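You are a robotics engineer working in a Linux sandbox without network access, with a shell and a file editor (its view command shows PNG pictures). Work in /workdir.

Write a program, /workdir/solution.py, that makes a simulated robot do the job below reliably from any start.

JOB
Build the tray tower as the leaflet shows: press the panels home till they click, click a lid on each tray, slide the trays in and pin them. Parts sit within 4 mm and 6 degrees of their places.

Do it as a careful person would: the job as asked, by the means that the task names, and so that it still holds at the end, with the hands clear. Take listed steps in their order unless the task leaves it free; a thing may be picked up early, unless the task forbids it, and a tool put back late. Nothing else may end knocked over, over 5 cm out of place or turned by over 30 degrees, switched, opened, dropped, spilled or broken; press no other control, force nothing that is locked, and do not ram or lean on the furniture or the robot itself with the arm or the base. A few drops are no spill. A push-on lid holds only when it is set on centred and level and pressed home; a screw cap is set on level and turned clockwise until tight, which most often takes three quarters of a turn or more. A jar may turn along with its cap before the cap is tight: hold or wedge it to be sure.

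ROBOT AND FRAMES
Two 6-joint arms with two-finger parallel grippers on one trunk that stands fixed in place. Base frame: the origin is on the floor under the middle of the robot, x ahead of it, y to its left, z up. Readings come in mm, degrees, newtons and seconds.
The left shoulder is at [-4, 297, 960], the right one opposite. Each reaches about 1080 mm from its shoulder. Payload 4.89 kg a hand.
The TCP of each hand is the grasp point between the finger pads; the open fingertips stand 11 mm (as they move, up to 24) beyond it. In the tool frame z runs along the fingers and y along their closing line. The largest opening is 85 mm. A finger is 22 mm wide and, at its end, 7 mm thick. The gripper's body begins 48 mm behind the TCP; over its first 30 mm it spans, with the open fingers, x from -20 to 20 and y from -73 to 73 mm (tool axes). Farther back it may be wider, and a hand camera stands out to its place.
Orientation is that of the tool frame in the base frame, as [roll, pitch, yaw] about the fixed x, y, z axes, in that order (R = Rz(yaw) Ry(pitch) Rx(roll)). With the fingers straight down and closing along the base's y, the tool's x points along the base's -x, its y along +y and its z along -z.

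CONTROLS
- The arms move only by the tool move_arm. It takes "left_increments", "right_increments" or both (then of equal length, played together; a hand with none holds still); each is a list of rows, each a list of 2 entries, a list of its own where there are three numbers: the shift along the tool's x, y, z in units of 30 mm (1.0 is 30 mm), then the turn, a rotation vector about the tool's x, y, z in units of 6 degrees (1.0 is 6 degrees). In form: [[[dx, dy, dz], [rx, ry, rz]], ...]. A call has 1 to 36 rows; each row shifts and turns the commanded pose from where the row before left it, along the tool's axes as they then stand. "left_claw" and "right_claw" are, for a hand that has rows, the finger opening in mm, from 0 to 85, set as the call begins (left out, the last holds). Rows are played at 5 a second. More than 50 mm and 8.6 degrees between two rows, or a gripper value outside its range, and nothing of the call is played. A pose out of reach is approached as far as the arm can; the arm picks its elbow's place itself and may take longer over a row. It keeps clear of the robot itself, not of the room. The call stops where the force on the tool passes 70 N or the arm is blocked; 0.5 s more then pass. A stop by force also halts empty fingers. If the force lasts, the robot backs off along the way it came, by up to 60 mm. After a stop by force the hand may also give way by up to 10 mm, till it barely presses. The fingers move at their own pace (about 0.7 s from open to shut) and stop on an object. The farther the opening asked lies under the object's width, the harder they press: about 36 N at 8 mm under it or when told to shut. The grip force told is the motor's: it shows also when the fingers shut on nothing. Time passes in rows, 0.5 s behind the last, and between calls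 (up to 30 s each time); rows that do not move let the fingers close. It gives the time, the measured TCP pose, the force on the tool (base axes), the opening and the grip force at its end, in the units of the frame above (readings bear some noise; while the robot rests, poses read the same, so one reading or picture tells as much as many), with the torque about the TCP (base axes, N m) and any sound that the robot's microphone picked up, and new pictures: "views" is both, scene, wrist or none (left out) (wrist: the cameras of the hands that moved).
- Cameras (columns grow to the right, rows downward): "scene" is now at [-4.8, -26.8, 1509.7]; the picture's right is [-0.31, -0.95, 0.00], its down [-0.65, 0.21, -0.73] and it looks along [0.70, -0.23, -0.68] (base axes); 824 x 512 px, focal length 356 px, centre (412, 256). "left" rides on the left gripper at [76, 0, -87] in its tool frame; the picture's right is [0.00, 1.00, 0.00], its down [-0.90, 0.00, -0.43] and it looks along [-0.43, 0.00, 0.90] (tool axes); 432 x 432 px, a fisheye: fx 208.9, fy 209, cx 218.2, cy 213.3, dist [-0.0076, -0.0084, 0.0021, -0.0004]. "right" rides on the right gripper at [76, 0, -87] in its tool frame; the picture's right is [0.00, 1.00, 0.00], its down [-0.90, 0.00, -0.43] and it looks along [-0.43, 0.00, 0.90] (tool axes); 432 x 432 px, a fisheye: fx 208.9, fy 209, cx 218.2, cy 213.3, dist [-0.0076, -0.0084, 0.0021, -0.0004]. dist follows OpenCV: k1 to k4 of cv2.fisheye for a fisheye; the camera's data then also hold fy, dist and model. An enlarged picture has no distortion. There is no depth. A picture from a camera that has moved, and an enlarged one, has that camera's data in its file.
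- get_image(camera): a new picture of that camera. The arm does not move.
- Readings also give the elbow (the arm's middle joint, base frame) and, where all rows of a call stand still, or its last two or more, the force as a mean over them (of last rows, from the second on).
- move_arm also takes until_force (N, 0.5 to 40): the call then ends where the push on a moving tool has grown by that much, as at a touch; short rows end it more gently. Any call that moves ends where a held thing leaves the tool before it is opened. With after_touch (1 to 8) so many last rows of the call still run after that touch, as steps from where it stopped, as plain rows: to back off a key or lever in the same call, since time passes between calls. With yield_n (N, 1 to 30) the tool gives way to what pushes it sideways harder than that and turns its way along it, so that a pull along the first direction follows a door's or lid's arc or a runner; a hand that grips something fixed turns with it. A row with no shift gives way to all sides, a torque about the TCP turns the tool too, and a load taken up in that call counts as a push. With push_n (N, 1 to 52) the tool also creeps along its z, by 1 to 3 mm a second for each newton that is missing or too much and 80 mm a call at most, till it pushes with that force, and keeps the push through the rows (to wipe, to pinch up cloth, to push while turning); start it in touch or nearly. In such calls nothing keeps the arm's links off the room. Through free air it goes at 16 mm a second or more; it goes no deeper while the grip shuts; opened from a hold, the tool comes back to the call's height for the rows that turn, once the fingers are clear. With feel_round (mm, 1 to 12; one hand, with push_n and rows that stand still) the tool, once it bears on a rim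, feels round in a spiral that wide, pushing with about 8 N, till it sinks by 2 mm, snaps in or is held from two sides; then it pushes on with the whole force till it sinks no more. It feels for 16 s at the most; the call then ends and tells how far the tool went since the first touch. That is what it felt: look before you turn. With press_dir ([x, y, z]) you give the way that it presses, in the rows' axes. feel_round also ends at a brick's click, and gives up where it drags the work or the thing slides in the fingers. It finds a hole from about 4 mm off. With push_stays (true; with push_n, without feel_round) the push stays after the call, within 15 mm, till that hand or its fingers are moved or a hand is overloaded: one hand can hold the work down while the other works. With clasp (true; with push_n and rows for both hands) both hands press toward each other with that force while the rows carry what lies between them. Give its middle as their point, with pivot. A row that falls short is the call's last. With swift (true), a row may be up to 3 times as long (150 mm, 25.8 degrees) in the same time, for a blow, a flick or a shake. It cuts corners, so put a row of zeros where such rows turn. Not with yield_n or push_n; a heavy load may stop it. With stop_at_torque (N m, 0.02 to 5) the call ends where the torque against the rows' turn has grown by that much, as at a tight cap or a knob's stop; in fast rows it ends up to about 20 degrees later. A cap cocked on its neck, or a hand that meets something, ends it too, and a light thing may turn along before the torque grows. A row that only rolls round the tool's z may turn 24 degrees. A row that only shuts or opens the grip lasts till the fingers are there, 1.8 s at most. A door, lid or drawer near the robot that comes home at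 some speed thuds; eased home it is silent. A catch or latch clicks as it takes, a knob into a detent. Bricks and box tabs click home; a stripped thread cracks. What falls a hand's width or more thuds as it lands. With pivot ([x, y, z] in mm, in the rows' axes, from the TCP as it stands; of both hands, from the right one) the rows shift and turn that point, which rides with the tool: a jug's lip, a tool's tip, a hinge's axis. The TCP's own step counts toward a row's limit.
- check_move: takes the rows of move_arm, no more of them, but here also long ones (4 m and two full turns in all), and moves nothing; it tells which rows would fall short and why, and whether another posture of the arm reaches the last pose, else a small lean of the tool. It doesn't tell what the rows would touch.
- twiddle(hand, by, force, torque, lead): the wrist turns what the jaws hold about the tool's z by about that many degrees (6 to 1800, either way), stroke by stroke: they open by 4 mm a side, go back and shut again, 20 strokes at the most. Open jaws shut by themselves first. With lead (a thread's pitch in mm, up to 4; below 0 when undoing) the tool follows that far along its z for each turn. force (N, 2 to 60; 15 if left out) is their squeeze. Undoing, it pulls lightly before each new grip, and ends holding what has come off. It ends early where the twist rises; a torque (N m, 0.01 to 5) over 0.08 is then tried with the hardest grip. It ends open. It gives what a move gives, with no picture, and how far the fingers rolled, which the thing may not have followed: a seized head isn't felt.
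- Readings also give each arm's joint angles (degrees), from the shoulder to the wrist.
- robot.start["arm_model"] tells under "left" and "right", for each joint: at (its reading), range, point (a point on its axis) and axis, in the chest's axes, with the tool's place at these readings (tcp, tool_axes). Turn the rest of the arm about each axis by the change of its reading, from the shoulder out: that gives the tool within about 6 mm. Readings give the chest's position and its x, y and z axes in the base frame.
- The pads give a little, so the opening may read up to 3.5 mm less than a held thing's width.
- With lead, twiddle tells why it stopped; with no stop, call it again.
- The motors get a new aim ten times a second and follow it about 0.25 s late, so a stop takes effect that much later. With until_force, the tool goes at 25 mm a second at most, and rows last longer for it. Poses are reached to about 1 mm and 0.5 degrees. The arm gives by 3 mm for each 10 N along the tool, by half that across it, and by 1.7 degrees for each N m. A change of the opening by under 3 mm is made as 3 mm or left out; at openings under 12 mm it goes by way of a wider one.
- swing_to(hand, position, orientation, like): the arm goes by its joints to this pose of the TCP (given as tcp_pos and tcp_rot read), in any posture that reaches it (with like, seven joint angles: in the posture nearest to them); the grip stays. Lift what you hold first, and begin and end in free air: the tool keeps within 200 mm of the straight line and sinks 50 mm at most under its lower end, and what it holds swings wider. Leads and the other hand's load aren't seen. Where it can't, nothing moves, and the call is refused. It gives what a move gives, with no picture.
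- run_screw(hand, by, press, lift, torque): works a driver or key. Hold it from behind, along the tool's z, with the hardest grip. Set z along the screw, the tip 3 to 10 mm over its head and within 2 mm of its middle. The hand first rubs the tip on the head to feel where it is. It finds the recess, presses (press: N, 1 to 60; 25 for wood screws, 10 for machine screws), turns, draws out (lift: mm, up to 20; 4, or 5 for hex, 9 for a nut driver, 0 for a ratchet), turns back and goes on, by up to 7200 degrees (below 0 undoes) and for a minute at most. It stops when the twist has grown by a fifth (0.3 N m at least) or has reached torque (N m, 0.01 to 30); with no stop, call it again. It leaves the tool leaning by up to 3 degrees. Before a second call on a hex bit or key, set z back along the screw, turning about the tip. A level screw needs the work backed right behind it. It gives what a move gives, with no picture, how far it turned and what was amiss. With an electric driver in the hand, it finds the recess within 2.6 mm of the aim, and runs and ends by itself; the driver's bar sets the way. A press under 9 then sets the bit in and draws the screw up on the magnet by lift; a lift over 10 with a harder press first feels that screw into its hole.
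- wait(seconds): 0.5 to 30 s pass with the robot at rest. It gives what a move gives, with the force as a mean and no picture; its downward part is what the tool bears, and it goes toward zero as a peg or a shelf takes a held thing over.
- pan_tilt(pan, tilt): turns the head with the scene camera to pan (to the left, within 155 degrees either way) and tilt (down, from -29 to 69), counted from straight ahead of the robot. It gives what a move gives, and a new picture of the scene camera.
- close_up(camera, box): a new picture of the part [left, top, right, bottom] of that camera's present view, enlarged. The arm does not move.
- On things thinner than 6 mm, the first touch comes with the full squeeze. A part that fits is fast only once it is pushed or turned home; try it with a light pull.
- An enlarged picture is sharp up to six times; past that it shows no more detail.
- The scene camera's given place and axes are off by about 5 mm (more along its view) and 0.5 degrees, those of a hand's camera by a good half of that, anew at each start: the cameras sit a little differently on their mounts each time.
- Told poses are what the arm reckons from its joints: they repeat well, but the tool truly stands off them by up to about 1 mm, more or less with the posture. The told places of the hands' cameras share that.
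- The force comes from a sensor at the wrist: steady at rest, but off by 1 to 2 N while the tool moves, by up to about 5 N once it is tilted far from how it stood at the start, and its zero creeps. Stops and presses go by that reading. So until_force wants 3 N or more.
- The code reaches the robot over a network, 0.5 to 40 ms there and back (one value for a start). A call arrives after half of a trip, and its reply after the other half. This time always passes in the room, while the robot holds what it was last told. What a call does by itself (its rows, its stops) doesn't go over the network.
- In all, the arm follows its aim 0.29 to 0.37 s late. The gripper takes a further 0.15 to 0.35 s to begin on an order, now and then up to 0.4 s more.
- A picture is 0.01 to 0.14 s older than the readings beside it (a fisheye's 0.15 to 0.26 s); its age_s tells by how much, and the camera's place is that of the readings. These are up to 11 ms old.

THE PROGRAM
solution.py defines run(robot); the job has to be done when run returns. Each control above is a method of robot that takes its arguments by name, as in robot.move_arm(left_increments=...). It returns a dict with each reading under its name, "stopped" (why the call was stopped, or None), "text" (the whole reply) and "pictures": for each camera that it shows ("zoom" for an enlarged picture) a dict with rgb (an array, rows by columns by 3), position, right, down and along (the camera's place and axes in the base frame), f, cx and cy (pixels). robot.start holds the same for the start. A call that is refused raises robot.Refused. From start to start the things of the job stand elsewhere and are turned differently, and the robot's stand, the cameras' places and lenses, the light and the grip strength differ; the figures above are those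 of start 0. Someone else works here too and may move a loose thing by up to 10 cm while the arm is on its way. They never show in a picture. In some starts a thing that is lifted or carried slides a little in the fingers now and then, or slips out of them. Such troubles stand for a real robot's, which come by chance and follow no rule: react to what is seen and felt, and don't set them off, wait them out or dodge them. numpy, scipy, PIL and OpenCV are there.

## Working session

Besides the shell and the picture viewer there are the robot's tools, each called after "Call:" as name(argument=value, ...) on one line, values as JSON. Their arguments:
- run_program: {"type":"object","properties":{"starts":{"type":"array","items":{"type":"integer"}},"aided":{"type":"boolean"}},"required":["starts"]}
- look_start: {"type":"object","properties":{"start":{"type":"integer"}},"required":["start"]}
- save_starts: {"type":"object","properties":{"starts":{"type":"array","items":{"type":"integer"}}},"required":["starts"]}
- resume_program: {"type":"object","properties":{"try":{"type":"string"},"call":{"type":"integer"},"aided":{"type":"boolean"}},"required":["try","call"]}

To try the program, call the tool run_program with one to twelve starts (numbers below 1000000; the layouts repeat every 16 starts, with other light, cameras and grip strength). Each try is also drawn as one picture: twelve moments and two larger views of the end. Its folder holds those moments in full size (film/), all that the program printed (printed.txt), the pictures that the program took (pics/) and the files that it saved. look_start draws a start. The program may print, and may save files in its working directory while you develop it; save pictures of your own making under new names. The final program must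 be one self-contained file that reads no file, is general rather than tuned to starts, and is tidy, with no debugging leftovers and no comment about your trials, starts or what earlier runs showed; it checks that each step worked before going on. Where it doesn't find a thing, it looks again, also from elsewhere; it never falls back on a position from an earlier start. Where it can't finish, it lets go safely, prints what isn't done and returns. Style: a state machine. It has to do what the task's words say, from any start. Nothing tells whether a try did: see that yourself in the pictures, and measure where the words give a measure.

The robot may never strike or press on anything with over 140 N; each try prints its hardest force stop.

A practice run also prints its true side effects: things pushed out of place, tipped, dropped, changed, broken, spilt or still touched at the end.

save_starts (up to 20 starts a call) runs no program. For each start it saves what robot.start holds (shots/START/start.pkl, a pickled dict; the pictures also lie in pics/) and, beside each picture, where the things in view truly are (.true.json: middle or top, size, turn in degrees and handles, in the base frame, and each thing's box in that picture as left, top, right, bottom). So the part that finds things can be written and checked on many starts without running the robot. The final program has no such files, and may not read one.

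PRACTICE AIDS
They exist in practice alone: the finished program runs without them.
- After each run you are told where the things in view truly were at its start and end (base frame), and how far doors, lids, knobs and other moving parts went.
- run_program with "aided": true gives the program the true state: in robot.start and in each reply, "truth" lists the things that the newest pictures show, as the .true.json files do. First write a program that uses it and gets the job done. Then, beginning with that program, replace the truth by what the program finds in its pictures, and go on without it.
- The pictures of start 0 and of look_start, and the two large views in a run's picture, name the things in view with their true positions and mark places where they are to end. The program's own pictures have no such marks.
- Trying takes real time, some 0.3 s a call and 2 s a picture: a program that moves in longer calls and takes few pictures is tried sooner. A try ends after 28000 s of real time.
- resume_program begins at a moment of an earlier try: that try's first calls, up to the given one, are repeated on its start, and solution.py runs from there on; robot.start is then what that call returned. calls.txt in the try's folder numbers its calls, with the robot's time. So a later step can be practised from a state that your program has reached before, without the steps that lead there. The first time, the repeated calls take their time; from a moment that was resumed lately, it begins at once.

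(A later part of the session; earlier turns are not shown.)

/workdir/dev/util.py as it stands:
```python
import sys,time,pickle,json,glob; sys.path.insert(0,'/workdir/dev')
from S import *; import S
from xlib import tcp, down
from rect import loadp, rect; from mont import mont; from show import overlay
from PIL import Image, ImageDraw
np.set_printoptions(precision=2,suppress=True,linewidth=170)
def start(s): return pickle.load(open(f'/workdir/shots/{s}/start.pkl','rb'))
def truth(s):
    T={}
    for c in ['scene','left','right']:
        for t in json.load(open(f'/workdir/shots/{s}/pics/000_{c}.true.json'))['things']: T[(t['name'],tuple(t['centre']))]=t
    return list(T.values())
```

```bash
cd /workdir; cat src/f_motion.py
```

```text
# ---------------------------------------------------------------- what is where, and moving among it

class Setback(Exception):
    """A step did not go as planned."""


class NoWay(Setback):
    """A hand has no clear way to a pose; it has not moved."""


class Thing:
    """A part. It stands by itself, or rides on its parent: another part or a hand."""

    def __init__(self, name, kind=None):
        self.name, self.kind = name, kind or name
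        self.shape = SHAPES[self.kind]
        self.parent, self.offset, self.children = None, None, []
        self.doubt = 0.0     # how far its place may be off
        self.last = None     # where it stood before it went missing
        self.fitted = False  # it has been checked in its final seat

    @property
    def place(self):
        return self.offset if self.parent is None else self.parent.place @ self.offset

    @property
    def root(self):
        return self.parent.root if isinstance(self.parent, Thing) else self

    @property
    def known(self):
        return self.root.offset is not None

    def put(self, offset, parent=None):
        if isinstance(self.parent, Thing):
            self.parent.children.remove(self)
        self.parent, self.offset = parent, None if offset is None else squared(offset)
        if isinstance(parent, Thing):
            parent.children.append(self)

    def go_missing(self):
        self.last = levelled(self.place)
        self.put(None)

    @contextmanager
    def imagined(self, offset, parent=None):
        before = self.offset, self.parent
        self.put(offset, parent)
        try:
            yield
        finally:
            self.put(*before)

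    def family(self):
        return [self] + [thing for child in self.children for thing in child.family()]

    def members(self):
        """The shapes of this part and of all that rides on it, with their poses in its frame."""
        return [(self.shape, EYE)] + [(shape, child.offset @ offset)
                                      for child in self.children for shape, offset in child.members()]

    def wire(self):
        return np.vstack([apply(offset, shape.wire) for shape, offset in self.members()])

    def boxes(self, grow=0.0):
        return placed_boxes(self.shape, self.place.tobytes(), grow)


@lru_cache(maxsize=500)
def placed_boxes(shape, place, grow):
    return [box.placed(np.frombuffer(place).reshape(4, 4), grow) for box in shape.boxes]


class Room:
    """The table with the wall at its right edge, and the things on it."""

    def __init__(self, things):
        self.table = Thing("table")
        self.things = things
        self.bumps = []   # tool poses at which a travelling hand met something

    def standing(self):
        """The things that stand on the table by themselves."""
        return [thing for thing in self.things if thing.parent is None and thing.known]

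    def missing(self):
        return [thing for thing in self.things if thing.parent is None and not thing.known]

    def boxes(self, without=(), grow=0.0):
        return [box for thing in self.things if thing.known and thing not in without for box in thing.boxes(grow)]

    def keep_out(self):
        """The next table and the back of this one; all of it, as long as something tall has not been found."""
        depth, width = TABLE_SIZE
        zones = [Box((0, depth), (width + 15, 2 * width), (-20, 150)), Box((depth - 40, depth), (0, 2 * width), (0, 900))]
        missing = {thing.kind for thing in self.missing()}
        if missing & {"rack", "block", "base"}:
            zones.append(Box((0, depth), (0, width), (-20, 185)))
        if "leaflet" in missing:
            zones.append(Box((430, depth), (150, width), (0, 280)))
        return [zone.placed(self.table.place) for zone in zones]

    def margins(self, hand, tools, gap, load=None, ignore=(), beside=(), zones=True):
        """For each tool pose, the room to spare before the arm, the hand or its load meets a limit.

        load is a thing with its pose in the tool frame. Things in ignore count for nothing; those in beside
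        are worked on: the pads and the load may touch them, and the rest of the hand may come close.
        """
        tools = np.asarray(tools)
        joints, spare, balls = hand.arm.solve(tools)
        low, high = hand.arm.limits.T
        centres, radii = balls[..., :3], balls[0, :, 3]
        to_table = inv(self.table.place)
        on_table = apply(to_table, centres)
        margins = [3 * np.minimum(joints - low - 4, high - joints - 4).min(axis=1), spare - 7,
                   3 * (62 - np.abs(joints[:, 4] - 90)),
                   (on_table[..., 1] - radii - 7 - self.table.doubt).min(axis=1),
                   (on_table[..., 2] - radii - 12).min(axis=1),
                   (np.hypot(centres[..., 0], centres[..., 1]) - radii - 130).min(axis=1)]
        if np.min(margins) < -25:
            return np.min(margins, axis=0)

        points, slack = gripper_points(round(gap))
        touching = slack < 2
        if load:
            wire = apply(load[1], load[0].wire())
            points, slack = np.vstack([points, wire]), np.r_[slack, np.full(len(wire), 1.5)]
            touching = np.r_[touching, np.ones(len(wire), bool)]
            ignore = list(ignore) + load[0].family()
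        points = points @ tools[:, :3, :3].transpose(0, 2, 1) + tools[:, None, :3, 3]
        on_table = apply(to_table, points)
        wall = on_table[..., 1] - self.table.doubt
        margins += [np.where(touching, 4 * wall, wall - 8).min(axis=1),
                    np.where(touching, 10 * on_table[..., 2] + 35, 4 * (on_table[..., 2] - slack)).min(axis=1)]

        other = hand.other.resting_balls()
        margins += [[ball_gap(some, other, radii) - 30 for some in centres],
                    [min(ball_gap(some[::7], other) - 30, ball_gap(some[::7], own[:24]) - 12)
                     for some, own in zip(points, balls)]]

        things = [thing for thing in self.things if thing.known and thing not in ignore]
        worked_on = Boxes(box for thing in things if thing in beside for box in thing.boxes())
        rest = Boxes([box for thing in things if thing not in beside for box in thing.boxes(thing.root.doubt)]
                     + (self.keep_out() if zones else []))
        margins += [rest.clearance(centres, radii + 12), worked_on.clearance(centres, radii + 12),
                    rest.clearance(points, slack), 4 * worked_on.clearance(points[:, ~touching], slack[~touching], 8)]
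        return np.min(margins, axis=0)

    def margin(self, *args, **options):
        return self.margins(*args, **options).min()

    def route(self, hand, start, goal, gap, load):
        """Tool poses from start to goal, clear of everything; None if there is no way."""
        ends = [self.margin(hand, [end], gap, load) for end in (start, goal)]
        if ends[1] < -3:
            return None

        def attempt(stops):
            path = [start]
            for stop in stops:
                leg = glide(hand.arm, path[-1], stop)
                if leg is None:
                    return None
                path += leg
            places = np.array(path)[:, :3, 3]
            if any(np.linalg.norm(place - bump[:3, 3]) < min(40, np.linalg.norm(place - places[0]))
                   for bump in self.bumps for place in places):
                return None
            needed = np.minimum(12, np.min([end - 1.5 + 0.1 * np.linalg.norm(places - tool[:3, 3], axis=1)
                                            for end, tool in zip(ends, (start, goal))], axis=0))
            for some in (slice(2, None, 5), slice(None)):
                if len(path[some]) and np.any(self.margins(hand, path[some], gap, load) < needed[some]):
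                    return None
            return path

        def raised(tool, height, back=0.0):
            toward = unit((hand.foot - tool[:3, 3]) * (1, 1, 0))
            return shift(*(back * toward + (0, 0, max(height - tool[2, 3], 0)))) @ tool

        def ways():
            yield [goal]
            top = max(start[2, 3], goal[2, 3])
            for back, rise in itertools.product((0, 50), (0, 25, 50, 80, 120, 170, 230)):
                yield [raised(start, top + rise, back), raised(goal, top + rise, back), goal]
            chance = np.random.default_rng(0)
            for _ in range(150):
                height = top + chance.uniform(0, 220)
                middle = (start[:3, 3] + goal[:3, 3]) / 2 + chance.uniform(-160, 160, 3)
                via = shift(middle[0], middle[1], height) @ pointing(chance.uniform(-180, 180), chance.uniform(-15, 15))
                yield [raised(start, chance.uniform(start[2, 3], height), chance.choice((0, 40))), via,
                       raised(goal, chance.uniform(goal[2, 3], height), chance.choice((0, 40))), goal]

        return next(filter(None, map(attempt, ways())), None)


def ball_gap(points, balls, radii=0.0):
    """The least distance between balls round the points and other balls (x, y, z, radius)."""
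    return ((cdist(points, balls[:, :3]) - balls[:, 3]).min(axis=1) - radii).min()


@lru_cache(maxsize=None)
def gripper_points(gap):
    """Points on the gripper, and the distance that each is to keep from things."""
    wires = [box.wire(8 if i < 2 else 16) for i, box in enumerate(gripper_boxes(gap))]
    return np.vstack(wires), np.hstack([np.full(len(wire), 1.5 if i < 2 else 4.0) for i, wire in enumerate(wires)])


def line(start, goal, step):
    """Evenly spaced poses on the straight way, without the start."""
    spin = Rotation.from_matrix(start[:3, :3].T @ goal[:3, :3]).as_rotvec(degrees=True)
    way = goal[:3, 3] - start[:3, 3]
    count = int(max(1, np.ceil(max(np.linalg.norm(way) / step, np.linalg.norm(spin) / min(step, 7)))))
    return [shift(*(way * share)) @ start @ from_twist(np.r_[0, 0, 0, spin * share])
            for share in np.arange(1, count + 1) / count]


def glide(arm, start, goal):
    """Poses on the straight way that ease in and out, rolling the way round that the wrist allows."""
    axis = np.cross(start[:3, 2], goal[:3, 2])
    swing = unit(axis) * np.degrees(np.arctan2(np.linalg.norm(axis), start[:3, 2] @ goal[:3, 2]))
    roll = heading(inv(from_twist(np.r_[0, 0, 0, swing]) @ start) @ goal)
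    way = goal[:3, 3] - start[:3, 3]
    if max(np.linalg.norm(way), abs(roll), np.linalg.norm(swing)) < 0.01:
        return []
    for total in (roll, roll - np.copysign(360, roll)):
        count = 1 + int(1.4 * max(np.linalg.norm(way) / 44, np.hypot(total, np.linalg.norm(swing)) / 8)) + 1
        time = np.arange(1, count + 1) / count
        path = [pose(from_twist(np.r_[0, 0, 0, swing * share])[:3, :3] @ start[:3, :3], start[:3, 3] + way * share)
                @ turn("z", total * share) for share in time - 0.45 * np.sin(2 * np.pi * time) / (2 * np.pi)]
        if np.abs(np.diff(arm.solve(np.array([start] + path))[0][:, 5])).max() < 90:
            return path
    return None


class Hand:
    """One arm with its gripper and camera."""

    def __init__(self, name, link, room):
        self.name, self.link, self.room = name, link, room
        start = link.robot.start
        self.arm = Arm(start["arm_model"][name], np.array(start["chest position"]))
        self.foot = self.arm.foot * self.arm.mirror
        self.lens = Picture(start["pictures"][name])
        self.correction = EYE
        self.calibrated = False
        self.aim = self.place
        self.rest, self.rest_balls = None, None
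        self.other = None
        self.load = None

    @property
    def place(self):
        reading = self.link.reading
        return pose(Rotation.from_euler("xyz", reading[self.name + "_tcp_rot"], degrees=True).as_matrix(),
                    reading[self.name + "_tcp_pos"])

    @property
    def gap(self):
        return float(np.clip(self.link.reading[self.name + "_finger_gap"], 0, OPEN))

    @property
    def force(self):
        return np.array(self.link.reading[self.name + "_ft_force"])

    def carrying(self):
        return self.load and (self.load, self.load.offset)

    def balls(self, tool):
        body = [np.r_[apply(tool, centre), radius] for centre, radius in
                (((0, 0, -10), 62), ((0, 0, -70), 78), ((80, 0, -100), 30))]
        return np.vstack([self.arm.solve(tool)[2], body])

    def resting_balls(self):
        """The room that this arm takes up while the other one works."""
        return self.balls(self.place) if self.rest is None else self.rest_balls

    def rests_at(self, tool):
        self.rest, self.rest_balls = tool, self.balls(tool)

    def play(self, path, gap=None, still=1, free=True, **options):
        """Runs through the poses. Returns why the robot stopped, or None. free: the tool touches nothing."""
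        path = list(path)
        path += [path[-1] if path else self.aim] * still
        if gap is not None:
            options[self.name + "_claw"] = float(np.clip(gap, 0, OPEN))
        stopped = None
        while path and not stopped:
            rows = []
            for tool in path[:36]:
                twist = to_twist(inv(self.aim) @ tool)
                rows.append([(twist[:3] / 30).tolist(), (twist[3:] / 6).tolist()])
                self.aim = tool
            path = path[36:]
            stopped = self.link.call("move_arm", **{self.name + "_increments": rows}, **options)["stopped"]
        distance, angle = difference(self.aim, self.place)
        if stopped or "push_n" in options or (free and (distance > 3 or angle > 1.2)):
            self.aim = self.place
        elif free:
            self.aim = self.aim @ from_twist(0.25 * to_twist(inv(self.aim) @ self.place))
        return stopped

    def slide_by(self, way, step=5.0, **options):
        """Shifts the tool in a straight line, maybe in touch with something."""
        return self.play(line(self.aim, shift(*way) @ self.aim, step), free=False, **options)

    def settle(self, goal, point):
        """Creeps up on the goal until the point, given in the tool frame, is where it belongs."""
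        self.play(line(self.aim, goal, 5))
        for _ in range(4):
            miss = apply(goal, point) - apply(self.place, point)
            if np.linalg.norm(miss[:2]) < 0.25:
                return
            self.play([shift(*(0.8 * miss)) @ self.aim], free=False)

    def travel(self, goal, gap=None):
        """Goes to the goal round everything that is known."""
        for _ in range(2):
            path = self.room.route(self, self.aim, goal, self.gap if gap is None else max(gap, self.gap), self.carrying())
            if path is None:
                raise NoWay(f"the {self.name} hand finds no clear way")
            stopped = self.play(path[1:], gap)
            if stopped:
                if not self.load or self.gap > 1:
                    self.room.bumps.append(self.place)
                raise Setback(f"the {self.name} hand was stopped on its way: {stopped}")
            distance, angle = difference(goal, self.place)
            if distance < 3 and angle < 1.5:
                return
        raise Setback(f"the {self.name} hand does not get to its goal")

    def rise(self, height):
        """Goes straight up until the hand and its load are this high over the table, if the arm reaches."""
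        lowest = min([self.aim[2, 3] - 25] + ([apply(self.load.place, self.load.wire())[:, 2].min()] if self.load else []))
        if lowest < TABLE_HEIGHT + height:
            path = line(self.aim, shift(z=TABLE_HEIGHT + height - lowest) @ self.aim, 15)
            margins = [self.room.margin(self, [tool], self.gap, ignore=self.room.things, zones=False) for tool in path]
            self.play(tool for tool, margin in itertools.takewhile(lambda pair: pair[1] > min(0, margins[0] - 2),
                                                                   zip(path, margins)))

    def face(self, point, views, bearing=None):
        """Goes to the first of the views of the point that it can reach: (yaw, pitch, distance) of the camera.

        The yaw counts from the bearing, or else from the line between the shoulder and the point.
        """
        if bearing is None:
            bearing = np.degrees(np.arctan2(point[1] - self.foot[1], point[0] - self.foot[0]))
        for yaw, pitch, distance in views:
            tool = pointing(bearing + yaw, pitch - 10.5)
            sight = tool @ CAMERA @ turn("x", 15)
            tool = shift(*(point - distance * sight[:3, 2] - sight[:3, 3])) @ tool
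            if self.room.margin(self, [tool], self.gap, self.carrying()) > 10:
                with suppress(NoWay):
                    self.travel(tool)
                    return True
        return False

    def picture(self, points=None):
        """The whole picture of this hand's camera, or an enlarged one of the points."""
        self.lens.frame = self.place @ CAMERA @ self.correction
        boxes = [box.placed(self.place, 1.5) for box in gripper_boxes(self.gap)[:-1]]
        return Picture(self.link.picture(self.name, self.lens, points), self.correction, boxes,
                       self.other.resting_balls())


class Link:
    """The calls to the robot, with its latest readings and the clicks that it has heard."""

    def __init__(self, robot):
        self.robot = robot
        self.reading = dict(robot.start)
        self.clicks = 0

    def call(self, control, **arguments):
        try:
            reply = getattr(self.robot, control)(**arguments)
        except self.robot.Refused as refusal:
            raise Setback(f"{control} was refused: {refusal}") from refusal
        self.reading.update(reply)
        self.clicks += sum(text.count("snap") + text.count("click")
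                           for text in reply["text"].splitlines() if text.startswith("heard"))
        return reply

    def picture(self, camera, view, points):
        if points is None:
            return self.call("get_image", camera=camera)["pictures"][camera]
        pixels = view.project(points)
        size = np.array(view.rgb.shape[1::-1])
        reach = size if view.bend is None else 0.85 * view.focal
        low = np.maximum(np.maximum(pixels.min(axis=0) - 5, view.middle - reach), 0)
        high = np.minimum(np.minimum(pixels.max(axis=0) + 5, view.middle + reach), size - 1)
        if np.any(high - low < 12):
            raise Setback(f"the {camera} camera does not face what it is to look at")
        return self.call("close_up", camera=camera, box=np.r_[low, high].astype(int).tolist())["pictures"]["zoom"]
```

```bash
cd /workdir; cat src/g_plan.py; cat dev/dbg.py dev/v.py dev/z.py dev/t3.py dev/sub.py
```

```text
# ---------------------------------------------------------------- choosing grasps and places

class State(Enum):
    SURVEY = auto()
    SEARCH = auto()
    PLAN = auto()
    PICK = auto()
    CARRY = auto()
    PRESS = auto()
    SLIDE = auto()
    THREAD = auto()
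    LAY = auto()
    RELEASE = auto()
    CHECK = auto()
    RECOVER = auto()
    FINISH = auto()
    DONE = auto()


HOVER = 55.0        # the height over a grasp from which the hand looks, and to which it lifts
AMPLE = 14.0        # more room than this makes a move no better
LEANS = (0, 10, -10, 20, -20, 30, -30, 40, -40)
TRAY_ENTRY = -100.0
FACING = -90.0      # on the table, the heading of a tray or the tower whose front is toward the robot

Grasp = namedtuple("Grasp", "tool lean width opening cost askew")
Move = namedtuple("Move", "thing seat hand grasp")


def grasps_at(spot, yaws, width, opening, cost=0.0, leans=LEANS, askew=False):
    """Tool poses in a part's frame that pinch it at the spot, with the pads' lowest corner at the spot's height."""
    def tool(yaw, lean):
        tips = shift(np.clip(0.24 * lean, -7, 7), 0, 11 * abs(np.sin(np.radians(lean))))
        return shift(*spot) @ turn("z", yaw) @ tips @ pointing(0, lean) @ shift(z=-fingertip(width))

    return [Grasp(tool(yaw, lean), lean, width, opening, cost + max(0.1 * lean, -0.15 * lean), askew)
            for yaw in yaws for lean in leans]


def knob_grasps(height, width, length):
    """Pinches of an oblong knob. Those askew may turn the part; they only serve to fetch it from a corner."""
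    spot = (0, 0, height)
    return (grasps_at(spot, ACROSS, width, width + 17) + grasps_at(spot, LENGTHWISE, length, length + 17, 2)
            + grasps_at(spot, (70, 110, -70, -110), width, width + 26, 9, LEANS[3:], askew=True)
            + grasps_at(spot, (20, 160, -20, -160), length, length + 17, 11, LEANS[3:], askew=True))


ACROSS, LENGTHWISE = (90, -90), (0, 180)
GRASPS = {
    **dict.fromkeys(PANELS, grasps_at((0, 0, PANEL_HEIGHT - 22), ACROSS, 6, 24)),
    "top": knob_grasps(TOP_PLATE + 3, 14, 44),
    "lid": knob_grasps(LID_PLATE + 1.3, 12, 36),
    "pin": grasps_at((0, 0, PIN_LENGTH - PIN_HEAD + 2), range(0, 360, 30), 18, 38),
}
TRAY_GRASPS = (grasps_at((0, -65, 2), ACROSS, 26, 40, 1, LEANS + (15, 25, 35))
               + grasps_at((0, 0, 3), ACROSS, 54, 68) + grasps_at((0, 25, 3), ACROSS, 54, 68, 1))
OPEN_TRAY_GRASPS = (grasps_at((0, -57.5, 4.5), LENGTHWISE, 33, 48, 2) + grasps_at((0, 42.5, 4.5), LENGTHWISE, 3, 20, 6)
                    + grasps_at((25.5, 0, 4.5), ACROSS, 3, 20, 6) + grasps_at((-25.5, 0, 4.5), ACROSS, 3, 20, 6))


def grasps_of(thing):
    """The ways to hold a part. A closed tray can be lifted by its lid, and the base by its top or else by a panel."""
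    handles = ([child for child in thing.children if child.kind in ("lid", "top")]
               or [child for child in thing.children if child.kind in PANELS])
    riders = [grasp._replace(tool=child.offset @ grasp.tool, cost=grasp.cost + 1)
              for child in handles for grasp in GRASPS[child.kind] if not grasp.askew]
    if thing.kind in TRAYS:
        return TRAY_GRASPS + (riders or OPEN_TRAY_GRASPS)
    return GRASPS.get(thing.kind, riders)


class Seat:
    """Where a part is to go: a pose on its parent (None: on the table), and the shifts that lead there."""

    def __init__(self, parent, offset, lead_in, action, way_out=(0, 0, HOVER)):
        self.parent, self.offset, self.lead_in, self.action, self.way_out = parent, offset, lead_in, action, way_out

    @property
    def frame(self):
        return EYE if self.parent is None else self.parent.place

    def place(self, off=(0, 0, 0)):
        return self.frame @ shift(*off) @ self.offset

    def neighbours(self):
        return self.parent.root.family() if self.parent else []


def table_seat(place):
    return Seat(None, place, [(0, 0, 35)], State.LAY)


def lid_seats(tray):
    return [Seat(tray, ON_TRAY @ turn("z", yaw), [(0, 0, 45), (0, 0, 9)], State.PRESS) for yaw in (0, 180)]


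def tower_seats(base, kind):
    offset = IN_TOWER[kind]
    if kind in TRAYS:
        return [Seat(base, offset, [(0, TRAY_ENTRY - 12, 45), (0, TRAY_ENTRY, 3)], State.SLIDE, (0, -30, 35))]
    if kind == "pin":
        return [Seat(base, offset @ turn("z", yaw), [(0, 0, 140)], State.THREAD, (0, -10, HOVER))
                for yaw in range(0, 360, 30)]
    if kind == "top":
        return [Seat(base, offset, [(0, 0, 45), (0, 0, 13)], State.PRESS)]
    if kind == "back":
        return [Seat(base, offset, [(0, 0, 45), (0, 0, 17)], State.PRESS)]
    return [Seat(base, offset, [(0, -16, 45), (0, -3, 17)], State.PRESS)]


class Planner:
    """Chooses the next part to move, the hand, the grasp and the seat."""

    def __init__(self, room, parts, hands):
        self.room, self.parts, self.hands = room, parts, hands
        self.base = parts["base"]
        self.favourite = None
        self.failures = Counter()
        self.seat_margins = {}   # those worked out for the move that is being chosen

    def note_failure(self, move):
        self.failures[move.thing, move.hand, move.grasp.tool.tobytes()] += 1

    def forget_failure(self, move):
        self.failures[move.thing, move.hand, move.grasp.tool.tobytes()] -= 1

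    def pick_margin(self, hand, thing, grasp):
        tools = [shift(z=rise) @ thing.place @ grasp.tool for rise in (0, 18, 36, HOVER)]
        return self.room.margin(hand, tools, grasp.opening, ignore=[thing], beside=thing.root.family())

    def seat_margin(self, hand, thing, grasp, seat):
        stops = list(seat.lead_in) + [np.array(seat.lead_in[-1]) / 2, (0, 0, 0)]
        margin = self.room.margin(hand, [seat.place(off) @ grasp.tool for off in stops], grasp.width,
                                  (thing, inv(grasp.tool)), beside=seat.neighbours())
        if margin < 0:
            return margin
        leaving = [seat.place(off) @ grasp.tool for off in ((0, 0, 0), seat.way_out)]
        return min(margin, self.room.margin(hand, leaving, grasp.width + 10, ignore=thing.family(),
                                            beside=seat.neighbours()))

    def known_seat_margin(self, hand, thing, grasp, seat):
        scene = tuple(other.offset.tobytes() for other in self.room.standing() if other is not thing)
        key = hand, thing, grasp.tool.tobytes(), seat.offset.tobytes(), scene
        if key not in self.seat_margins:
            self.seat_margins[key] = self.seat_margin(hand, thing, grasp, seat)
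        return self.seat_margins[key]

    def holds(self, thing, action, steepest=90):
        """Each hand and grasp with its cost, the cheapest first. Pressing is best done upright."""
        options = [(grasp.cost + 0.004 * grasp.lean ** 2 * (action is State.PRESS) + 3 * (hand is not self.favourite)
                    + 2 * (not hand.calibrated) + 4 * self.failures[thing, hand, grasp.tool.tobytes()], hand, grasp)
                   for hand in self.hands for grasp in grasps_of(thing)
                   if action is not State.PRESS or (abs(grasp.lean) <= steepest and not grasp.askew)]
        return sorted(options, key=lambda option: option[0])

    def has_way(self, move):
        thing, seat, hand, grasp = move
        over, before = shift(z=HOVER) @ thing.place @ grasp.tool, seat.place(seat.lead_in[0]) @ grasp.tool
        return self.room.route(hand, over, before, grasp.width, (thing, inv(grasp.tool))) is not None

    def direct(self, things, seats, least, steepest=90):
        """The best move that takes one of the things straight to one of the seats, or None."""
        best, best_mark = None, -np.inf
        options = [hold + (thing,) for thing in things for hold in self.holds(thing, seats[0].action, steepest)]
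        for cost, hand, grasp, thing in sorted(options, key=lambda option: option[0]):
            for seat in seats:
                needed = max(least, best_mark + cost + 0.01)
                if needed > AMPLE:
                    return best
                margin = min(self.known_seat_margin(hand, thing, grasp, seat), AMPLE)
                if margin >= needed:
                    margin = min(margin, self.pick_margin(hand, thing, grasp))
                    if margin >= needed and self.has_way(Move(thing, seat, hand, grasp)):
                        best, best_mark = Move(thing, seat, hand, grasp), margin - cost
        return best

    def can_seat(self, thing, seats, least, steepest=90):
        """Whether some hand could put the thing into one of the seats, were it holding it."""
        return any(self.known_seat_margin(hand, thing, grasp, seat) >= least
                   for _, hand, grasp in self.holds(thing, seats[0].action, steepest) for seat in seats)

    def can_pick(self, things, least):
        return any(self.pick_margin(hand, thing, grasp) >= least
                   for thing in things for _, hand, grasp in self.holds(thing, State.LAY))

    def free_spots(self, thing, best_yaw):
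        """Poses on the table that keep clear of its edges and of all other things, the nearest first."""
        table = self.room.table.place
        x, y, _ = apply(inv(table), thing.place[:3, 3])
        spacing, clearance = (20, 8) if thing is self.base else (40, 16)
        steps = spacing * np.arange(-16, 17)
        spots = sorted(itertools.product(steps, steps, range(-180, 180, 30)),
                       key=lambda spot: np.hypot(*spot[:2]) + abs(spot[2]))
        others = self.room.boxes(thing.family())
        solids, centres = Boxes(others), np.array([[box.frame[:3, 3] for box in others]])
        for dx, dy, yaw in spots:
            spot = flat(x + dx, y + dy, 0, best_yaw + yaw)
            points = apply(spot, thing.shape.wire)
            if points[:, :2].min() < 20 or points[:, 0].max() > 480 or points[:, 1].max() > TABLE_SIZE[1] - 20:
                continue
            own = Boxes(box.placed(table @ spot) for box in thing.shape.boxes)
            if solids.clearance(apply(table, points)[None])[0] > clearance and own.clearance(centres)[0] > 0:
                yield table @ spot

    def relocation(self, thing, least, suits):
        """A move to a free spot on the table at which suits() holds, or None."""
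        holds = [(self.pick_margin(hand, thing, grasp), cost, hand, grasp)
                 for cost, hand, grasp in self.holds(thing, State.LAY)]
        holds = sorted((hold for hold in holds if hold[0] >= least), key=lambda hold: hold[1] - min(hold[0], AMPLE))
        for place in itertools.islice(self.free_spots(thing, FACING), 800 if holds else 0):
            seat = table_seat(place)
            move = next((Move(thing, seat, hand, grasp) for _, _, hand, grasp in holds[:10]
                         if self.seat_margin(hand, thing, grasp, seat) >= least + 2), None)
            if move:
                with thing.imagined(place):
                    good = suits()
                if good and self.has_way(move):
                    return move
        return None

    def stands_well(self, thing, least):
        """Whether a tray can go straight into the tower, or the tower can take all that is still out."""
        if thing.kind in TRAYS:
            return self.direct([thing], tower_seats(self.base, thing.kind), least) is not None
        return thing is not self.base or not self.parts["top"].fitted or all(
            self.can_seat(self.parts[name], tower_seats(self.base, name), least)
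            for name in TRAYS + ("pin",) if not self.parts[name].fitted)

    def clearings(self, things, least):
        """Moves that take a neighbour out of the way of the hand that is to pick up one of the things."""
        for other in self.room.standing():
            if other not in things and grasps_of(other):
                with other.imagined(shift(z=-TABLE_HEIGHT)):
                    helps = self.can_pick(things, least + 4)
                if helps:
                    yield self.relocation(other, least, lambda: self.can_pick(things, least + 4)
                                          and self.stands_well(other, least + 2))

    def options(self, things, seats, least):
        """Moves toward getting one of the things into one of the seats, the plainest first; None for each that fails."""
        host, roomy = seats[0].parent, least + 2
        if not self.stands_well(self.base, least):
            yield self.relocation(self.base, least, lambda: self.stands_well(self.base, least + 6))
        yield self.direct(things, seats, least, steepest=30 if least else 90)
        if not self.can_pick(things, least):
            yield from self.clearings(things, least)
        elif things[0].parent is not None:
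            yield self.relocation(host, least, lambda: self.direct(things, seats, roomy, steepest=20))
        elif self.can_seat(things[0], seats, roomy, steepest=20):
            for thing in things:
                yield self.relocation(thing, least, lambda: self.direct([thing], seats, roomy, steepest=20))
        else:
            if not self.can_pick([host], least):
                yield from self.clearings([host], least)
            yield self.relocation(host, least, lambda: self.can_seat(things[0], seats, least + 6, steepest=20)
                                  and self.stands_well(host, roomy))

    def put_away(self, move):
        """A seat for the held thing that is no step forward: its holder, or a free spot on the table."""
        thing, _, hand, grasp = move
        grasp = grasp._replace(tool=inv(thing.offset))
        if thing.kind == "pin":
            seats = [Seat(self.parts["block"], IN_HOLDER["pin"] @ turn("z", yaw), [(0, 0, 70), (0, 0, 47)], State.LAY)
                     for yaw in range(0, 360, 30)]
        elif thing.kind in PANELS:
            seats = [Seat(self.parts["rack"], IN_HOLDER[thing.kind], [(0, 0, 45), (0, 0, 17)], State.LAY)]
        else:
            seats = map(table_seat, self.free_spots(thing, heading(inv(self.room.table.place) @ thing.place)))
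        return next((seat for seat in itertools.islice(seats, 200)
                     if (seat.parent is None or seat.parent.known) and self.seat_margin(hand, thing, grasp, seat) >= 0), None)

    def next_move(self, name):
        """The next move toward fitting the named part, or None if there is none."""
        part, self.seat_margins = self.parts[name], {}
        things, seats = [part], tower_seats(self.base, name)
        if name in TRAYS and not part.children:
            things, seats = [thing for thing in self.room.standing() if thing.kind == "lid"], lid_seats(part)
        return next((move for least in (4, 0) for move in self.options(things, seats, least) if move), None)


import pickle, time as _t
np.set_printoptions(precision=2, suppress=True, linewidth=220)
_n = [0]
import builtins as _b
def _log(*a):
    with open('log.txt', 'a') as f: _b.print(*a, file=f)
def print(*a, **k):
    _log(*a)
    _n.append(0)
    if len(_n) < 8 or 'Not done' in str(a[0]) or 'is built' in str(a[0]): _b.print(*a)
def debug(*a, fit=None):
    tag = ''
    if fit is not None:
        pic = fit.picture
        if not hasattr(pic, 'tag'):
            _n[0] += 1; pic.tag = _n[0]; pic.fits = []
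        pic.fits.append(dict(name=a[:2], place=fit.place, members=[(next(k for k, v in SHAPES.items() if v is s), o) for s, o in fit.members],
                             blockers=[(b.frame, b.half) for b in fit.blockers], play=fit.play, mount=fit.mount, prior=getattr(fit, 'prior', None)))
        d = {k: v for k, v in pic.__dict__.items() if k != 'boxes'}
        d['rgb'] = pic.rgb.astype('uint8'); d['boxes'] = [(b.frame, b.half) for b in pic.boxes]
        pickle.dump(d, open(f'f{pic.tag:03d}.pkl', 'wb')); tag = f'#{pic.tag}.{len(pic.fits)-1}'
    _log('  ', *[f'{x:.2f}' if isinstance(x, (float, np.floating)) else x for x in a], tag)
_fi = Fit.__init__
def _init(self, members, place, *a, **k):
    self.prior = place; _fi(self, members, place, *a, **k)
Fit.__init__ = _init
_call = Link.call
def _c(self, control, **k):
    r = _call(self, control, **k)
    ex = [l for l in r['text'].split('\n') if l.startswith('heard')]
    if ex or (r.get('stopped') and 'until_force' not in k): _log('     *', control, r.get('stopped'), ex)
    return r
Link.call = _c
"""v.py RUN n n n : overlays of the fits saved by dbg.py"""
from util import *
def mkbox(f,h): return Box(*[(-x,x) for x in h],f)
def loadf(run,n):
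    d=pickle.load(open(glob.glob(f'/workdir/runs/{run}*/f{n:03d}.pkl')[0],'rb')); p=Picture.__new__(Picture); p.__dict__.update(d)
    p.rgb=p.rgb.astype('float32'); p.boxes=[mkbox(*b) for b in d['boxes']]; return p
def asfit(p,k):
    g=p.fits[k]; f=Fit.__new__(Fit); f.members=[(SHAPES[n],o) for n,o in g['members']]; f.place=g['place']; f.picture=p; f.grain=max(1,p.scale(f.place[:3,3])/2.5)
    f.blockers=[mkbox(*b) for b in g['blockers']]; f.mount=g['mount']; f.play=g['play']; f.prior=g['prior']; return f
def refit(p,k,play=None,prior=None,**o):
    f=asfit(p,k); P=f.prior if prior is None else prior
    return Fit(f.members,P,p,f.play if play is None else play,f.blockers,frame=P@f.mount,**o)
def draw(fits,zoom=1.5,gamma=.7,label=''):
    pic=fits[0].picture; im=(255*(pic.rgb/255)**gamma).astype('uint8'); im=cv2.resize(im,None,fx=zoom,fy=zoom,interpolation=cv2.INTER_CUBIC)
    for f in fits:
        for t in f.traces(round(2*f.grain)):
            o,c=t.offsets(); o=o/f.grain
            for p,a,b,ol in zip(t.pixels,o,c,t.silhouette):
                col=((0,255,0) if ol else (0,200,255)) if abs(a)<1.2 and b>.5 else (255,0,0); q=(p+.5)*zoom-.5
                cv2.circle(im,(int(q[0]*16),int(q[1]*16)),18,col,-1,cv2.LINE_AA,4)
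    cv2.putText(im,label,(4,16),0,.55,(255,255,0),1); return Image.fromarray(im)
import os; RE=os.environ.get("RE")
if __name__=="__main__":
    ims=[]; run=sys.argv[1]
    for a in sys.argv[2:]:
        if '_' in a: run=a; continue
        p=loadf(run,int(a)); ims.append(draw([(refit if RE else asfit)(p,k) for k in range(len(p.fits))],1.25,label=run+' '+a))
    mont(ims,'/workdir/m0.png',3 if len(ims)!=4 else 2)
"""z.py RUN n k [RUN] n k ...: zoomed raw + overlay of single fits"""
from v import *
ims=[]; a=sys.argv[1:]; 
while a:
    if '_' in a[0]: run=a.pop(0)
    n,k=map(int,a.pop(0).split('.')); p=loadf(run,n); f=(refit if RE else asfit)(p,k)
    px=np.vstack([t.pixels for t in f.traces(2)]); c=(px.min(0)+px.max(0))/2; h=np.ptp(px,axis=0).max()/2+12
    z=180/h; box=tuple(int(v) for v in np.r_[c-h,c+h]*z)
    ims.append(draw([f],z,label='').crop(box).resize((360,360)))
    raw=cv2.resize((255*(p.rgb/255)**.7).astype('uint8'),None,fx=z,fy=z,interpolation=cv2.INTER_CUBIC); ims.append(Image.fromarray(raw).crop(box).resize((360,360)))
mont(ims,'/workdir/m0.png',4)
from v import *
import re
def regrip(p,tool):
    pad=p.boxes[0]; gap=2*(apply(inv(tool),pad.frame[:3,3])[1]-3.75)
    p.boxes=[b.placed(tool,1.5) for b in gripper_boxes(abs(gap))[:-1]]
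def see(members,place,p,tool):
    off=inv(tool)@place
    firm=Fit(members,place,p,(1.5,0.7,1.5,0.4,1,0.4),frame=tool)
    slid=[Fit(members,tool@from_twist(np.array([0,0,z,0,t,0.]))@off,p,(5,0.7,6,0.4,8,0.4),frame=tool) for z in (0,-11,11) for t in (0,-13,13)]
    return firm,slid
for run in sys.argv[1:]:
  for fn in sorted(glob.glob(f'/workdir/runs/{run}/f*.pkl')):
    n=int(fn[-7:-4]); p=loadf(run,n)
    if p.fits[0]['name'][0]!='load' or (run=='015_start32' and n>20): continue
    g=asfit(p,0); tool=g.prior@g.mount; regrip(p,tool); t=time.time()
    firm,slid=see(g.members,g.prior,p,tool)
    d=lambda f: to_twist(inv(tool)@f.place@inv(g.prior)@tool)[[0,2,4]].round(1)
    o=[f for f in slid if np.abs(d(f)-d(slid[0])).max()>2.5]; b=max(o or slid,key=lambda f:f.agreement)
    print(n,'%-7s'%p.fits[0]['name'][1],'firm',d(firm),'%.2f n%d'%(firm.agreement,firm.count),'| near',d(slid[0]),'%.2f'%slid[0].agreement,slid[0].spread[[0,2,4]].round(1),'| other',d(b),'%.2f n%d'%(b.agreement,b.count),'%.1fs'%(time.time()-t))
def sub(f,a,b):
    f='/workdir/src/'+f; s=open(f).read(); assert s.count(a)==1,(f,a,s.count(a)); open(f,'w').write(s.replace(a,b))
def between(f,a,b,new):
    f='/workdir/src/'+f; s=open(f).read(); i=s.index(a); j=s.index(b,i); open(f,'w').write(s[:i]+new+s[j:])
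```

```bash
cd /workdir; grep -v -E "^   (locate (block|yellow|blue|leaflet|base|top|lid|table|green|red)|--)" runs/016_start36/log.txt | sed -n 60,220p | cut -c1-150; ls runs/016_start36 | head -5; ls runs/016_start36 | wc -l
```

```text
pick: the rack is not where it was
   find rack (array([818.5 ,  14.43]), np.float64(-79.49484845408662)) 
   move purple base right (20, 6, 24, 2.0, False) 30.00 30.00 
   locate rack [-3.21  1.74 -2.43  0.2 ] 0.35 0.55 295 [0.12 0.09 0.05] #29.0
pick: the rack is not where it was
   find rack (array([817.67,  20.03]), np.float64(-79.45326318962287)) 
   move purple base right (0, 6, 24, 0.0, False) 30.00 30.00 
   locate rack [ 1.94  0.46 -1.47 -0.08] 0.37 0.61 276 [0.11 0.09 0.04] #31.0
pick: the rack is not where it was
   find rack (array([815.92,  17.97]), np.float64(-79.20503617349947)) 
   move purple base right (10, 6, 24, 1.0, False) 30.00 30.00 
   locate rack [ 1.04  3.85 -6.05 -0.21] 1.00 0.88 288 [0.1  0.07 0.04] #33.0
   grip 6.10 [-0.5 -0.6  0.5] 
   lift 6.10 [-0.3 -0.2 -1.1] 
   load purple firm [-0.48  0.43  0.14  0.11  0.03 -0.01] 0.89 0.78 0.78 126 #34.0
   load purple firm [ 0.48  0.24 -0.3  -0.08 -0.06 -0.01] 0.89 0.82 0.83 129 #35.0
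   down [-0.23  0.18 10.35] [ 0.5 -0.1 -0.4] 
   down [-0.2   0.38  5.65] [ 0.1 -0.2  0. ] 
   press [-0.2   0.38  5.65] [ 0.1  0.4 -0.1] 6.10 
   press [-0.2   0.38  2.05] [ 0.2  0.6 -0.4] 6.10 
   press [-0.4   0.41  1.35] [-0.4  0.1  4.4] 6.10 
     * move_arm None ['heard: snap']
   home [-0.15  0.03  0.44] [1.6 0.2 8.3] 
   move teal base right (10, 6, 24, 1.0, False) 21.12 30.00 
   locate rack [-0.42  0.06  0.21  0.03] 1.00 0.92 200 [0.07 0.07 0.04] #37.0
   grip 6.10 [-0.2  0.   0.8] 
   lift 6.10 [-0.5 -0.4 -0.5] 
   load teal firm [-0.8   0.24  0.49  0.08  0.07 -0.11] 0.88 0.89 0.89 126 #38.0
   load teal firm [ 0.21  0.23 -0.21 -0.04 -0.03  0.01] 0.87 0.90 0.90 125 #39.0
   down [ 0.23 -0.9  10.57] [ 0.3 -0.1  0.6] 
   down [ 0.2  -0.03  5.68] [ 0.9 -0.2  0.5] 
   press [ 0.2  -0.03  5.68] [ 1.  -0.2 -0.3] 6.10 
   press [ 0.22 -0.06  1.87] [ 0.5  0.  -0.6] 6.10 
   press [0.24 0.05 0.77] [ 0.1 -0.6  4.5] 6.10 
     * move_arm None ['heard: snap']
   home [-0.04 -0.28 -0.22] [-1.7 -0.9  8.2] 
check: the base is not where it was
   locate rack [ 1.97 -2.97  0.93 -0.04] 1.00 1.00 109 [0.47 0.38 0.19] #41.0
   find base (array([ 744.37, -196.01]), np.float64(-82.31864441928651)) 
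   move top base right (0, 44, 61, 2.0, False) 17.12 30.00 
pick: the top is not where it was
   locate rack [-0.32  0.26 -0.65  0.2 ] 1.00 1.00 122 [0.38 0.49 0.2 ] #43.0
   find top (array([655.76, -46.76]), np.float64(111.32434992009544)) 
   move top base right (0, 44, 61, 2.0, False) 19.84 30.00 
   grip 46.00 [-1.3 -0.2  5.8] 
   lift 46.00 [ 0.2  0.5 -0.8] 
   load top slid [-0.46  1.96  0.41 -0.27  0.34 -0.19] 0.94 0.72 0.84 93 #45.0
   load top firm [-0.22  0.08 -0.09  0.19  0.    0.02] 0.98 0.93 0.93 93 #46.0
   down [-0.23 -0.6   6.81] [ 0.5 -0.1  0.5] 
   down [-0.11 -0.31  1.71] [ 1.3 -0.2  0.7] 
   press [-0.11 -0.31  1.71] [1.4 0.1 0.6] 46.00 
   press [-0.11 -0.37  1.31] [ 0.3 -0.1  4.8] 46.00 
   press [-0.18 -0.09  1.21] [-0.4 -0.3 11. ] 46.00 
   press [-0.53  0.42  1.11] [-1.4 -0.3 16.6] 46.00 
     * move_arm None ['heard: snap']
   home [-0.33  0.33  0.11] [-3.1 -0.7 20.9] 
check: the base is not where it was
   locate rack [ 4.02  1.75  2.61 -0.63] 1.00 0.81 56 [1.32 0.36 0.26] #48.0
   find base (array([ 747.13, -197.39]), np.float64(-82.17684713688814)) 
   move lid 1 green right (10, 36, 53, 3.0, False) 27.17 15.43 
pick: the lid 1 is not where it was
   find lid 1 (array([ 885.75, -401.12]), np.float64(-85.62645182374139)) 
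   move lid 1 green right (10, 36, 53, 3.0, False) 14.82 15.43 
pick: the lid 1 is not where it was
   find lid 1 (array([ 888.17, -403.65]), np.float64(-85.58928155511762)) 
   move lid 2 green right (10, 36, 53, 3.0, False) 22.82 15.43 
pick: the lid 2 is not where it was
   locate rack [ 4.26 -2.14  3.54 -0.22] 1.00 1.00 94 [1.72 0.76 0.46] #54.0
   find lid 2 (array([ 691.12, -338.24]), np.float64(-87.25282862970911)) 
   move lid 3 green right (10, 36, 53, 3.0, False) 26.13 15.25 
   grip 35.90 [-0.5  1.  15.9] 
   lift 35.90 [ 0.5 -0.1 -1.1] 
   load lid 3 firm [-0.36  0.43  0.09  0.07  0.15  0.25] 1.00 1.00 1.00 75 #56.0
   load lid 3 firm [-0.34 -0.03  0.24  0.04 -0.11  0.04] 1.00 1.00 1.00 74 #57.0
   down [-0.7  0.3  1.7] [ 0.  -0.3  0.2] 
   press [-0.7  0.3  1.7] [ 0.3 -0.5 -0.4] 35.90 
   press [-0.7  0.3 -0.7] [ 0.4 -0.4 -0.5] 35.90 
   press [-0.86  0.93 -0.9 ] [-1.3 -0.1  6.4] 35.90 
   press [-1.15  1.19 -1.41] [ 1.2  0.2 12.4] 35.90 
   press [-1.19  1.33 -1.71] [-1.5 -1.8 17.3] 35.90 
   press [-1.12  1.03 -2.31] [-1.1 -1.9 21.5] 35.90 
   press [-1.12  1.17 -2.61] [-5.  -0.4 33.5] 35.90 
   press [-1.16  1.53 -2.6 ] [-6.3 -0.1 40.5] 35.90 
   press [-1.36  1.93 -2.4 ] [-5.6  1.1 44.6] 35.90 
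   press [-1.4   2.03 -2.5 ] [-7.  -2.1 48.5] 35.90 
   press [-1.4   2.23 -2.5 ] [-8.8 -2.1 55.6] 35.90 
press: the lid 3 does not click home
   load lid 3 firm [-1.03 -0.1   0.06  0.11  2.55 -0.18] 1.00 1.00 1.00 74 #58.0
   load lid 3 firm [ 0.15 -0.03 -0.18  0.01  0.07 -0.02] 1.00 1.00 1.00 75 #59.0
   down [0.76 0.74 2.44] [0.  0.2 0.8] 
   press [0.76 0.74 2.44] [0.4 0.2 0.9] 35.90 
   press [0.66 1.13 2.04] [0.  0.2 6.7] 35.90 
   press [0.62 1.16 1.95] [ 0.4 -0.4 11.2] 35.90 
     * move_arm None ['heard: snap']
   home [0.56 0.81 0.94] [-4.6 -0.7 19.1] 
   move green base right (30, 26, 40, 4.0, False) 11.60 13.49 
pick: the fingers meet something on their way down to the green
   move green base right (25, 26, 40, 3.5, False) 11.32 15.04 
pick: the fingers meet something on their way down to the green
   move green base right (35, 26, 40, 4.5, False) 12.17 14.32 
pick: the fingers meet something on their way down to the green
   move green base right (40, 26, 40, 5.0, False) 9.14 16.99 
   grip 26.00 [ 0.  -1.6  9. ] 
   lift 26.00 [-0.3 -1.3  0. ] 
   load green firm [-0.61  0.82  0.45 -0.06 -0.43  0.04] 0.96 0.74 0.76 26 #69.0
   load green firm [ 0.64 -0.61 -0.25  0.1   0.19 -0.09] 0.96 0.83 1.00 26 #70.0
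   slide [ -0.18 -63.89   3.69] [ 1.41 -0.79 -0.  ] None 
   midway base [-0.13  6.34  0.1   0.02 -0.01  0.08] 1.00 0.67 254 [0.1  0.39 0.09] #71.0
   slide [-0.4   2.13  0.69] [ 1.2  -0.87  0.6 ] None 
   down [-0.62  2.25  0.85] [0.8 0.3 2.4] 
   down [-0.51  2.2   0.93] [-0.1 -0.2  6.6] 
   tray green [-0.17 -2.03  0.01  0.   -0.01 -0.24] 0.94 0.79 89 [0.49 0.21 0.49] #72.1
check: the green tray stands out of the tower
   locate rack [ 9.45 -2.77  4.25 -1.2 ] 1.00 1.00 37 [2.55 1.18 0.71] #73.0
   locate rack [-11.32   7.65  -4.86   1.07] 1.00 1.00 158 [0.25 0.62 0.22] #74.0
plan: no hand gets at the green part
f001.pkl
f002.pkl
f003.pkl
f004.pkl
f005.pkl
78
```

```bash
cd /workdir/dev; python3 v.py 016_start36 13 14 15 16 17 18; grep -h calibrated ../runs/01[56]*/log.txt; grep -h " cal " ../runs/016*/log.txt | awk '{print $4}' | sort | uniq -c; tail -5 ../runs/016_start36/log.txt; cat ../src/d_arm.py; nproc
```

```text
   calibrated right [ 0.22 -2.15 -1.28 -0.03  0.18  0.09 -1.38  1.95  0.62 -0.13] 2.85 
   calibrated left [-0.18  1.64 -5.76  0.02  0.01  0.15  1.46 -0.5  -0.54 -0.08] 1.92 
   calibrated right [ 1.39 -0.87 -2.46  0.17  0.21  0.02  0.22 -3.59  1.97  0.14] 4.28 
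   calibrated right [ 0.75  0.73 -0.51  0.5  -0.14 -0.21 -0.93 -2.69 -6.21  0.07] 10.72 
   calibrated right [ 0.7   0.72 -0.58  0.5  -0.16 -0.22 -0.86 -2.71 -6.11  0.12] 10.53 
   calibrated right [ 0.59  0.45 -0.77  0.43 -0.14 -0.25 -0.92 -2.8  -6.16  0.13] 8.98 
   calibrated right [-0.34  0.    2.03  0.06  0.31 -0.41 -0.96  0.35  2.25  0.56] 3.36 
   calibrated left [-1.25  1.65 -5.15 -0.1   0.03  0.12 -1.98 -1.32 -0.78 -0.22] 2.08 
   calibrated right [-3.28 -1.29 -4.82 -0.14  0.03  0.    3.99  2.03 -0.49  0.02] 1.61 
   calibrated right [ 1.86  3.03  1.99  0.12  0.31  0.05 -4.39 -1.96 -0.79  0.41] 2.74 
   calibrated right [ 0.96  1.77  7.85 -0.21  0.27  0.18  7.25 -0.96 -0.76  0.05] 2.62 
      4 0.50
      1 0.59
      1 0.61
      1 0.62
      1 0.63
      1 0.66
      1 0.79
      2 0.87
      1 0.88
      1 0.93
      2 0.95
      1 0.96
      1 0.97
      2 0.98
      2 0.99
     37 1.00
   locate lid 2 [-0.   -0.    2.34 -0.  ] 0.00 0.00 0 [inf inf inf] #74.6
   locate table [-0.05 -1.49  1.39 -1.02] 0.96 0.96 72 [2.56 2.06 0.23] #74.7
   -- PLAN 598.10 
plan: no hand gets at the green part
   -- RECOVER 598.10 


# ---------------------------------------------------------------- the shape of the robot

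HANDS = ("left", "right")
CAMERA = shift(76.4, 0, -86.4) @ turn("y", -25.5) @ turn("z", 90)
OPEN = 85.0


def fingertip(gap):
    """How far the fingertips stand beyond the TCP at this opening."""
    return 11 + 0.95 * (np.sqrt(57.15 ** 2 - (gap / 2 - 5) ** 2) - 43.1)


def gripper_boxes(gap):
    """The gripper in the tool frame; the first two boxes are the finger pads."""
    tip, half = fingertip(gap), gap / 2
    pads, rest = [], []
    for side in (1, -1):
        pads.append(Box((-11, 11), (side * half, side * (half + 7.5)), (tip - 38, tip)))
        rest.append(Box((-8, 8), (side * (half + 7), side * (half + 14)), (tip - 41, tip - 6)))
        rest.append(Box((-14, 14), (side * (half + 2), side * (half + 33)), (tip - 56, tip - 40)))
        for near, far in (((half + 8, tip - 47), (13, -80)), ((half + 26, tip - 50), (half / 3 + 50, tip - 101))):
            dy, dz = side * (far[0] - near[0]), far[1] - near[1]
            link = shift(0, side * near[0], near[1]) @ turn("x", np.degrees(np.arctan2(dz, dy)))
            rest.append(Box((-19, 19), (-5, np.hypot(dy, dz) + 5), (-7, 7), link))
    rest += [Box((-8, 8), (-27, 27), (-70, -48)), Box((-15, 15), (-27, 27), (-70, -54)),
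             Box((-18, 18), (-41, 41), (-100, -66)),
             Box((-37, 37), (-26, 26), (-150, -99)), Box((-26, 26), (-37, 37), (-150, -99)),
             Box((-56, -32), (-17, 17), (-127, -83))]
    camera = Box((-14, 14), (-13, 13), (-29, -1), CAMERA)
    return pads + rest + [camera]


def ball_chain(start, end, radius, count):
    share = np.linspace(0, 1, count)[:, None]
    centres = start[..., None, :] * (1 - share) + end[..., None, :] * share
    return np.concatenate([centres, np.full(centres.shape[:-1] + (1,), float(radius))], axis=-1)


class Arm:
    """Closed-form kinematics of one arm in its elbow-up posture. The left arm is worked out in a mirror."""

    def __init__(self, model, chest):
        points, axes = np.array(model["point"]), np.array(model["axis"])
        self.mirror = np.array([1, -np.sign(points[0, 1]), 1])
        self.foot = (points[0] + chest) * self.mirror
        across = axes[1]
        level = points - np.outer(points @ across, across)
        self.upper = np.linalg.norm(level[3] - level[1])
        self.fore = np.linalg.norm(level[4] - level[3])
        self.offsets = np.abs((points[[1, 4, 5]] - points[0]) @ across)
        self.wrist = abs((points[6] - points[5]) @ axes[5])
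        self.hand = abs((np.array(model["tcp"]) - points[5]) @ axes[6])
        self.limits = np.array(model["range"])[[0, 1, 3, 4, 5, 6]]

    def solve(self, tools):
        """For tool poses: the joint angles, the reach to spare, and balls (x, y, z, radius) that fill the links."""
        x_axis, z_axis, tcp = (tools[..., :3, i] * self.mirror for i in (0, 2, 3))
        centre = tcp - self.hand * z_axis
        span = centre - self.foot
        flat_span = np.maximum(np.hypot(span[..., 0], span[..., 1]), self.offsets[2] + 1)
        pan = np.arctan2(span[..., 1], span[..., 0]) - np.arcsin(self.offsets[2] / flat_span)
        ahead = np.stack([np.cos(pan), np.sin(pan), 0 * pan], axis=-1)
        inward = np.cross(UP, ahead)
        link = unit(np.cross(z_axis, inward))
        wrist = centre - self.wrist * link - self.offsets[2] * inward
        out, up = dot(wrist - self.foot, ahead), (wrist - self.foot)[..., 2]
        length = np.hypot(out, up)
        bend = np.arccos(np.clip((length ** 2 - self.upper ** 2 - self.fore ** 2) / (2 * self.upper * self.fore), -1, 1))
        lift = np.arctan2(out, up) - np.arctan2(self.fore * np.sin(bend), self.upper + self.fore * np.cos(bend))
        pitch = lift + bend + np.arctan2(link[..., 2], dot(link, ahead))
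        swing = np.arccos(np.clip(dot(z_axis, inward), -1, 1))
        roll = np.arctan2(dot(np.cross(-link, x_axis), z_axis), dot(-link, x_axis))
        joints = np.degrees(np.stack([pan, lift, bend, pitch, swing, roll], axis=-1))
        elbow = self.foot + self.upper * (np.sin(lift)[..., None] * ahead + np.cos(lift)[..., None] * UP)
        shoulder_in, fore_in, wrist_in = (offset * inward for offset in self.offsets)
        balls = np.concatenate([
            ball_chain(self.foot + shoulder_in, elbow + shoulder_in, 58, 8),
            ball_chain(elbow + 25 * inward, elbow + 145 * inward, 62, 3),
            ball_chain(elbow + fore_in, wrist + fore_in, 43, 10),
            ball_chain(wrist - 13 * inward, wrist + wrist_in, 45, 5),
            ball_chain(wrist + wrist_in - 15 * link, centre, 44, 4),
            ball_chain(centre - 20 * z_axis, centre + 80 * z_axis, 43, 5)], axis=-2)
        balls[..., :3] *= self.mirror
        return joints, self.upper + self.fore - length, balls
2
```

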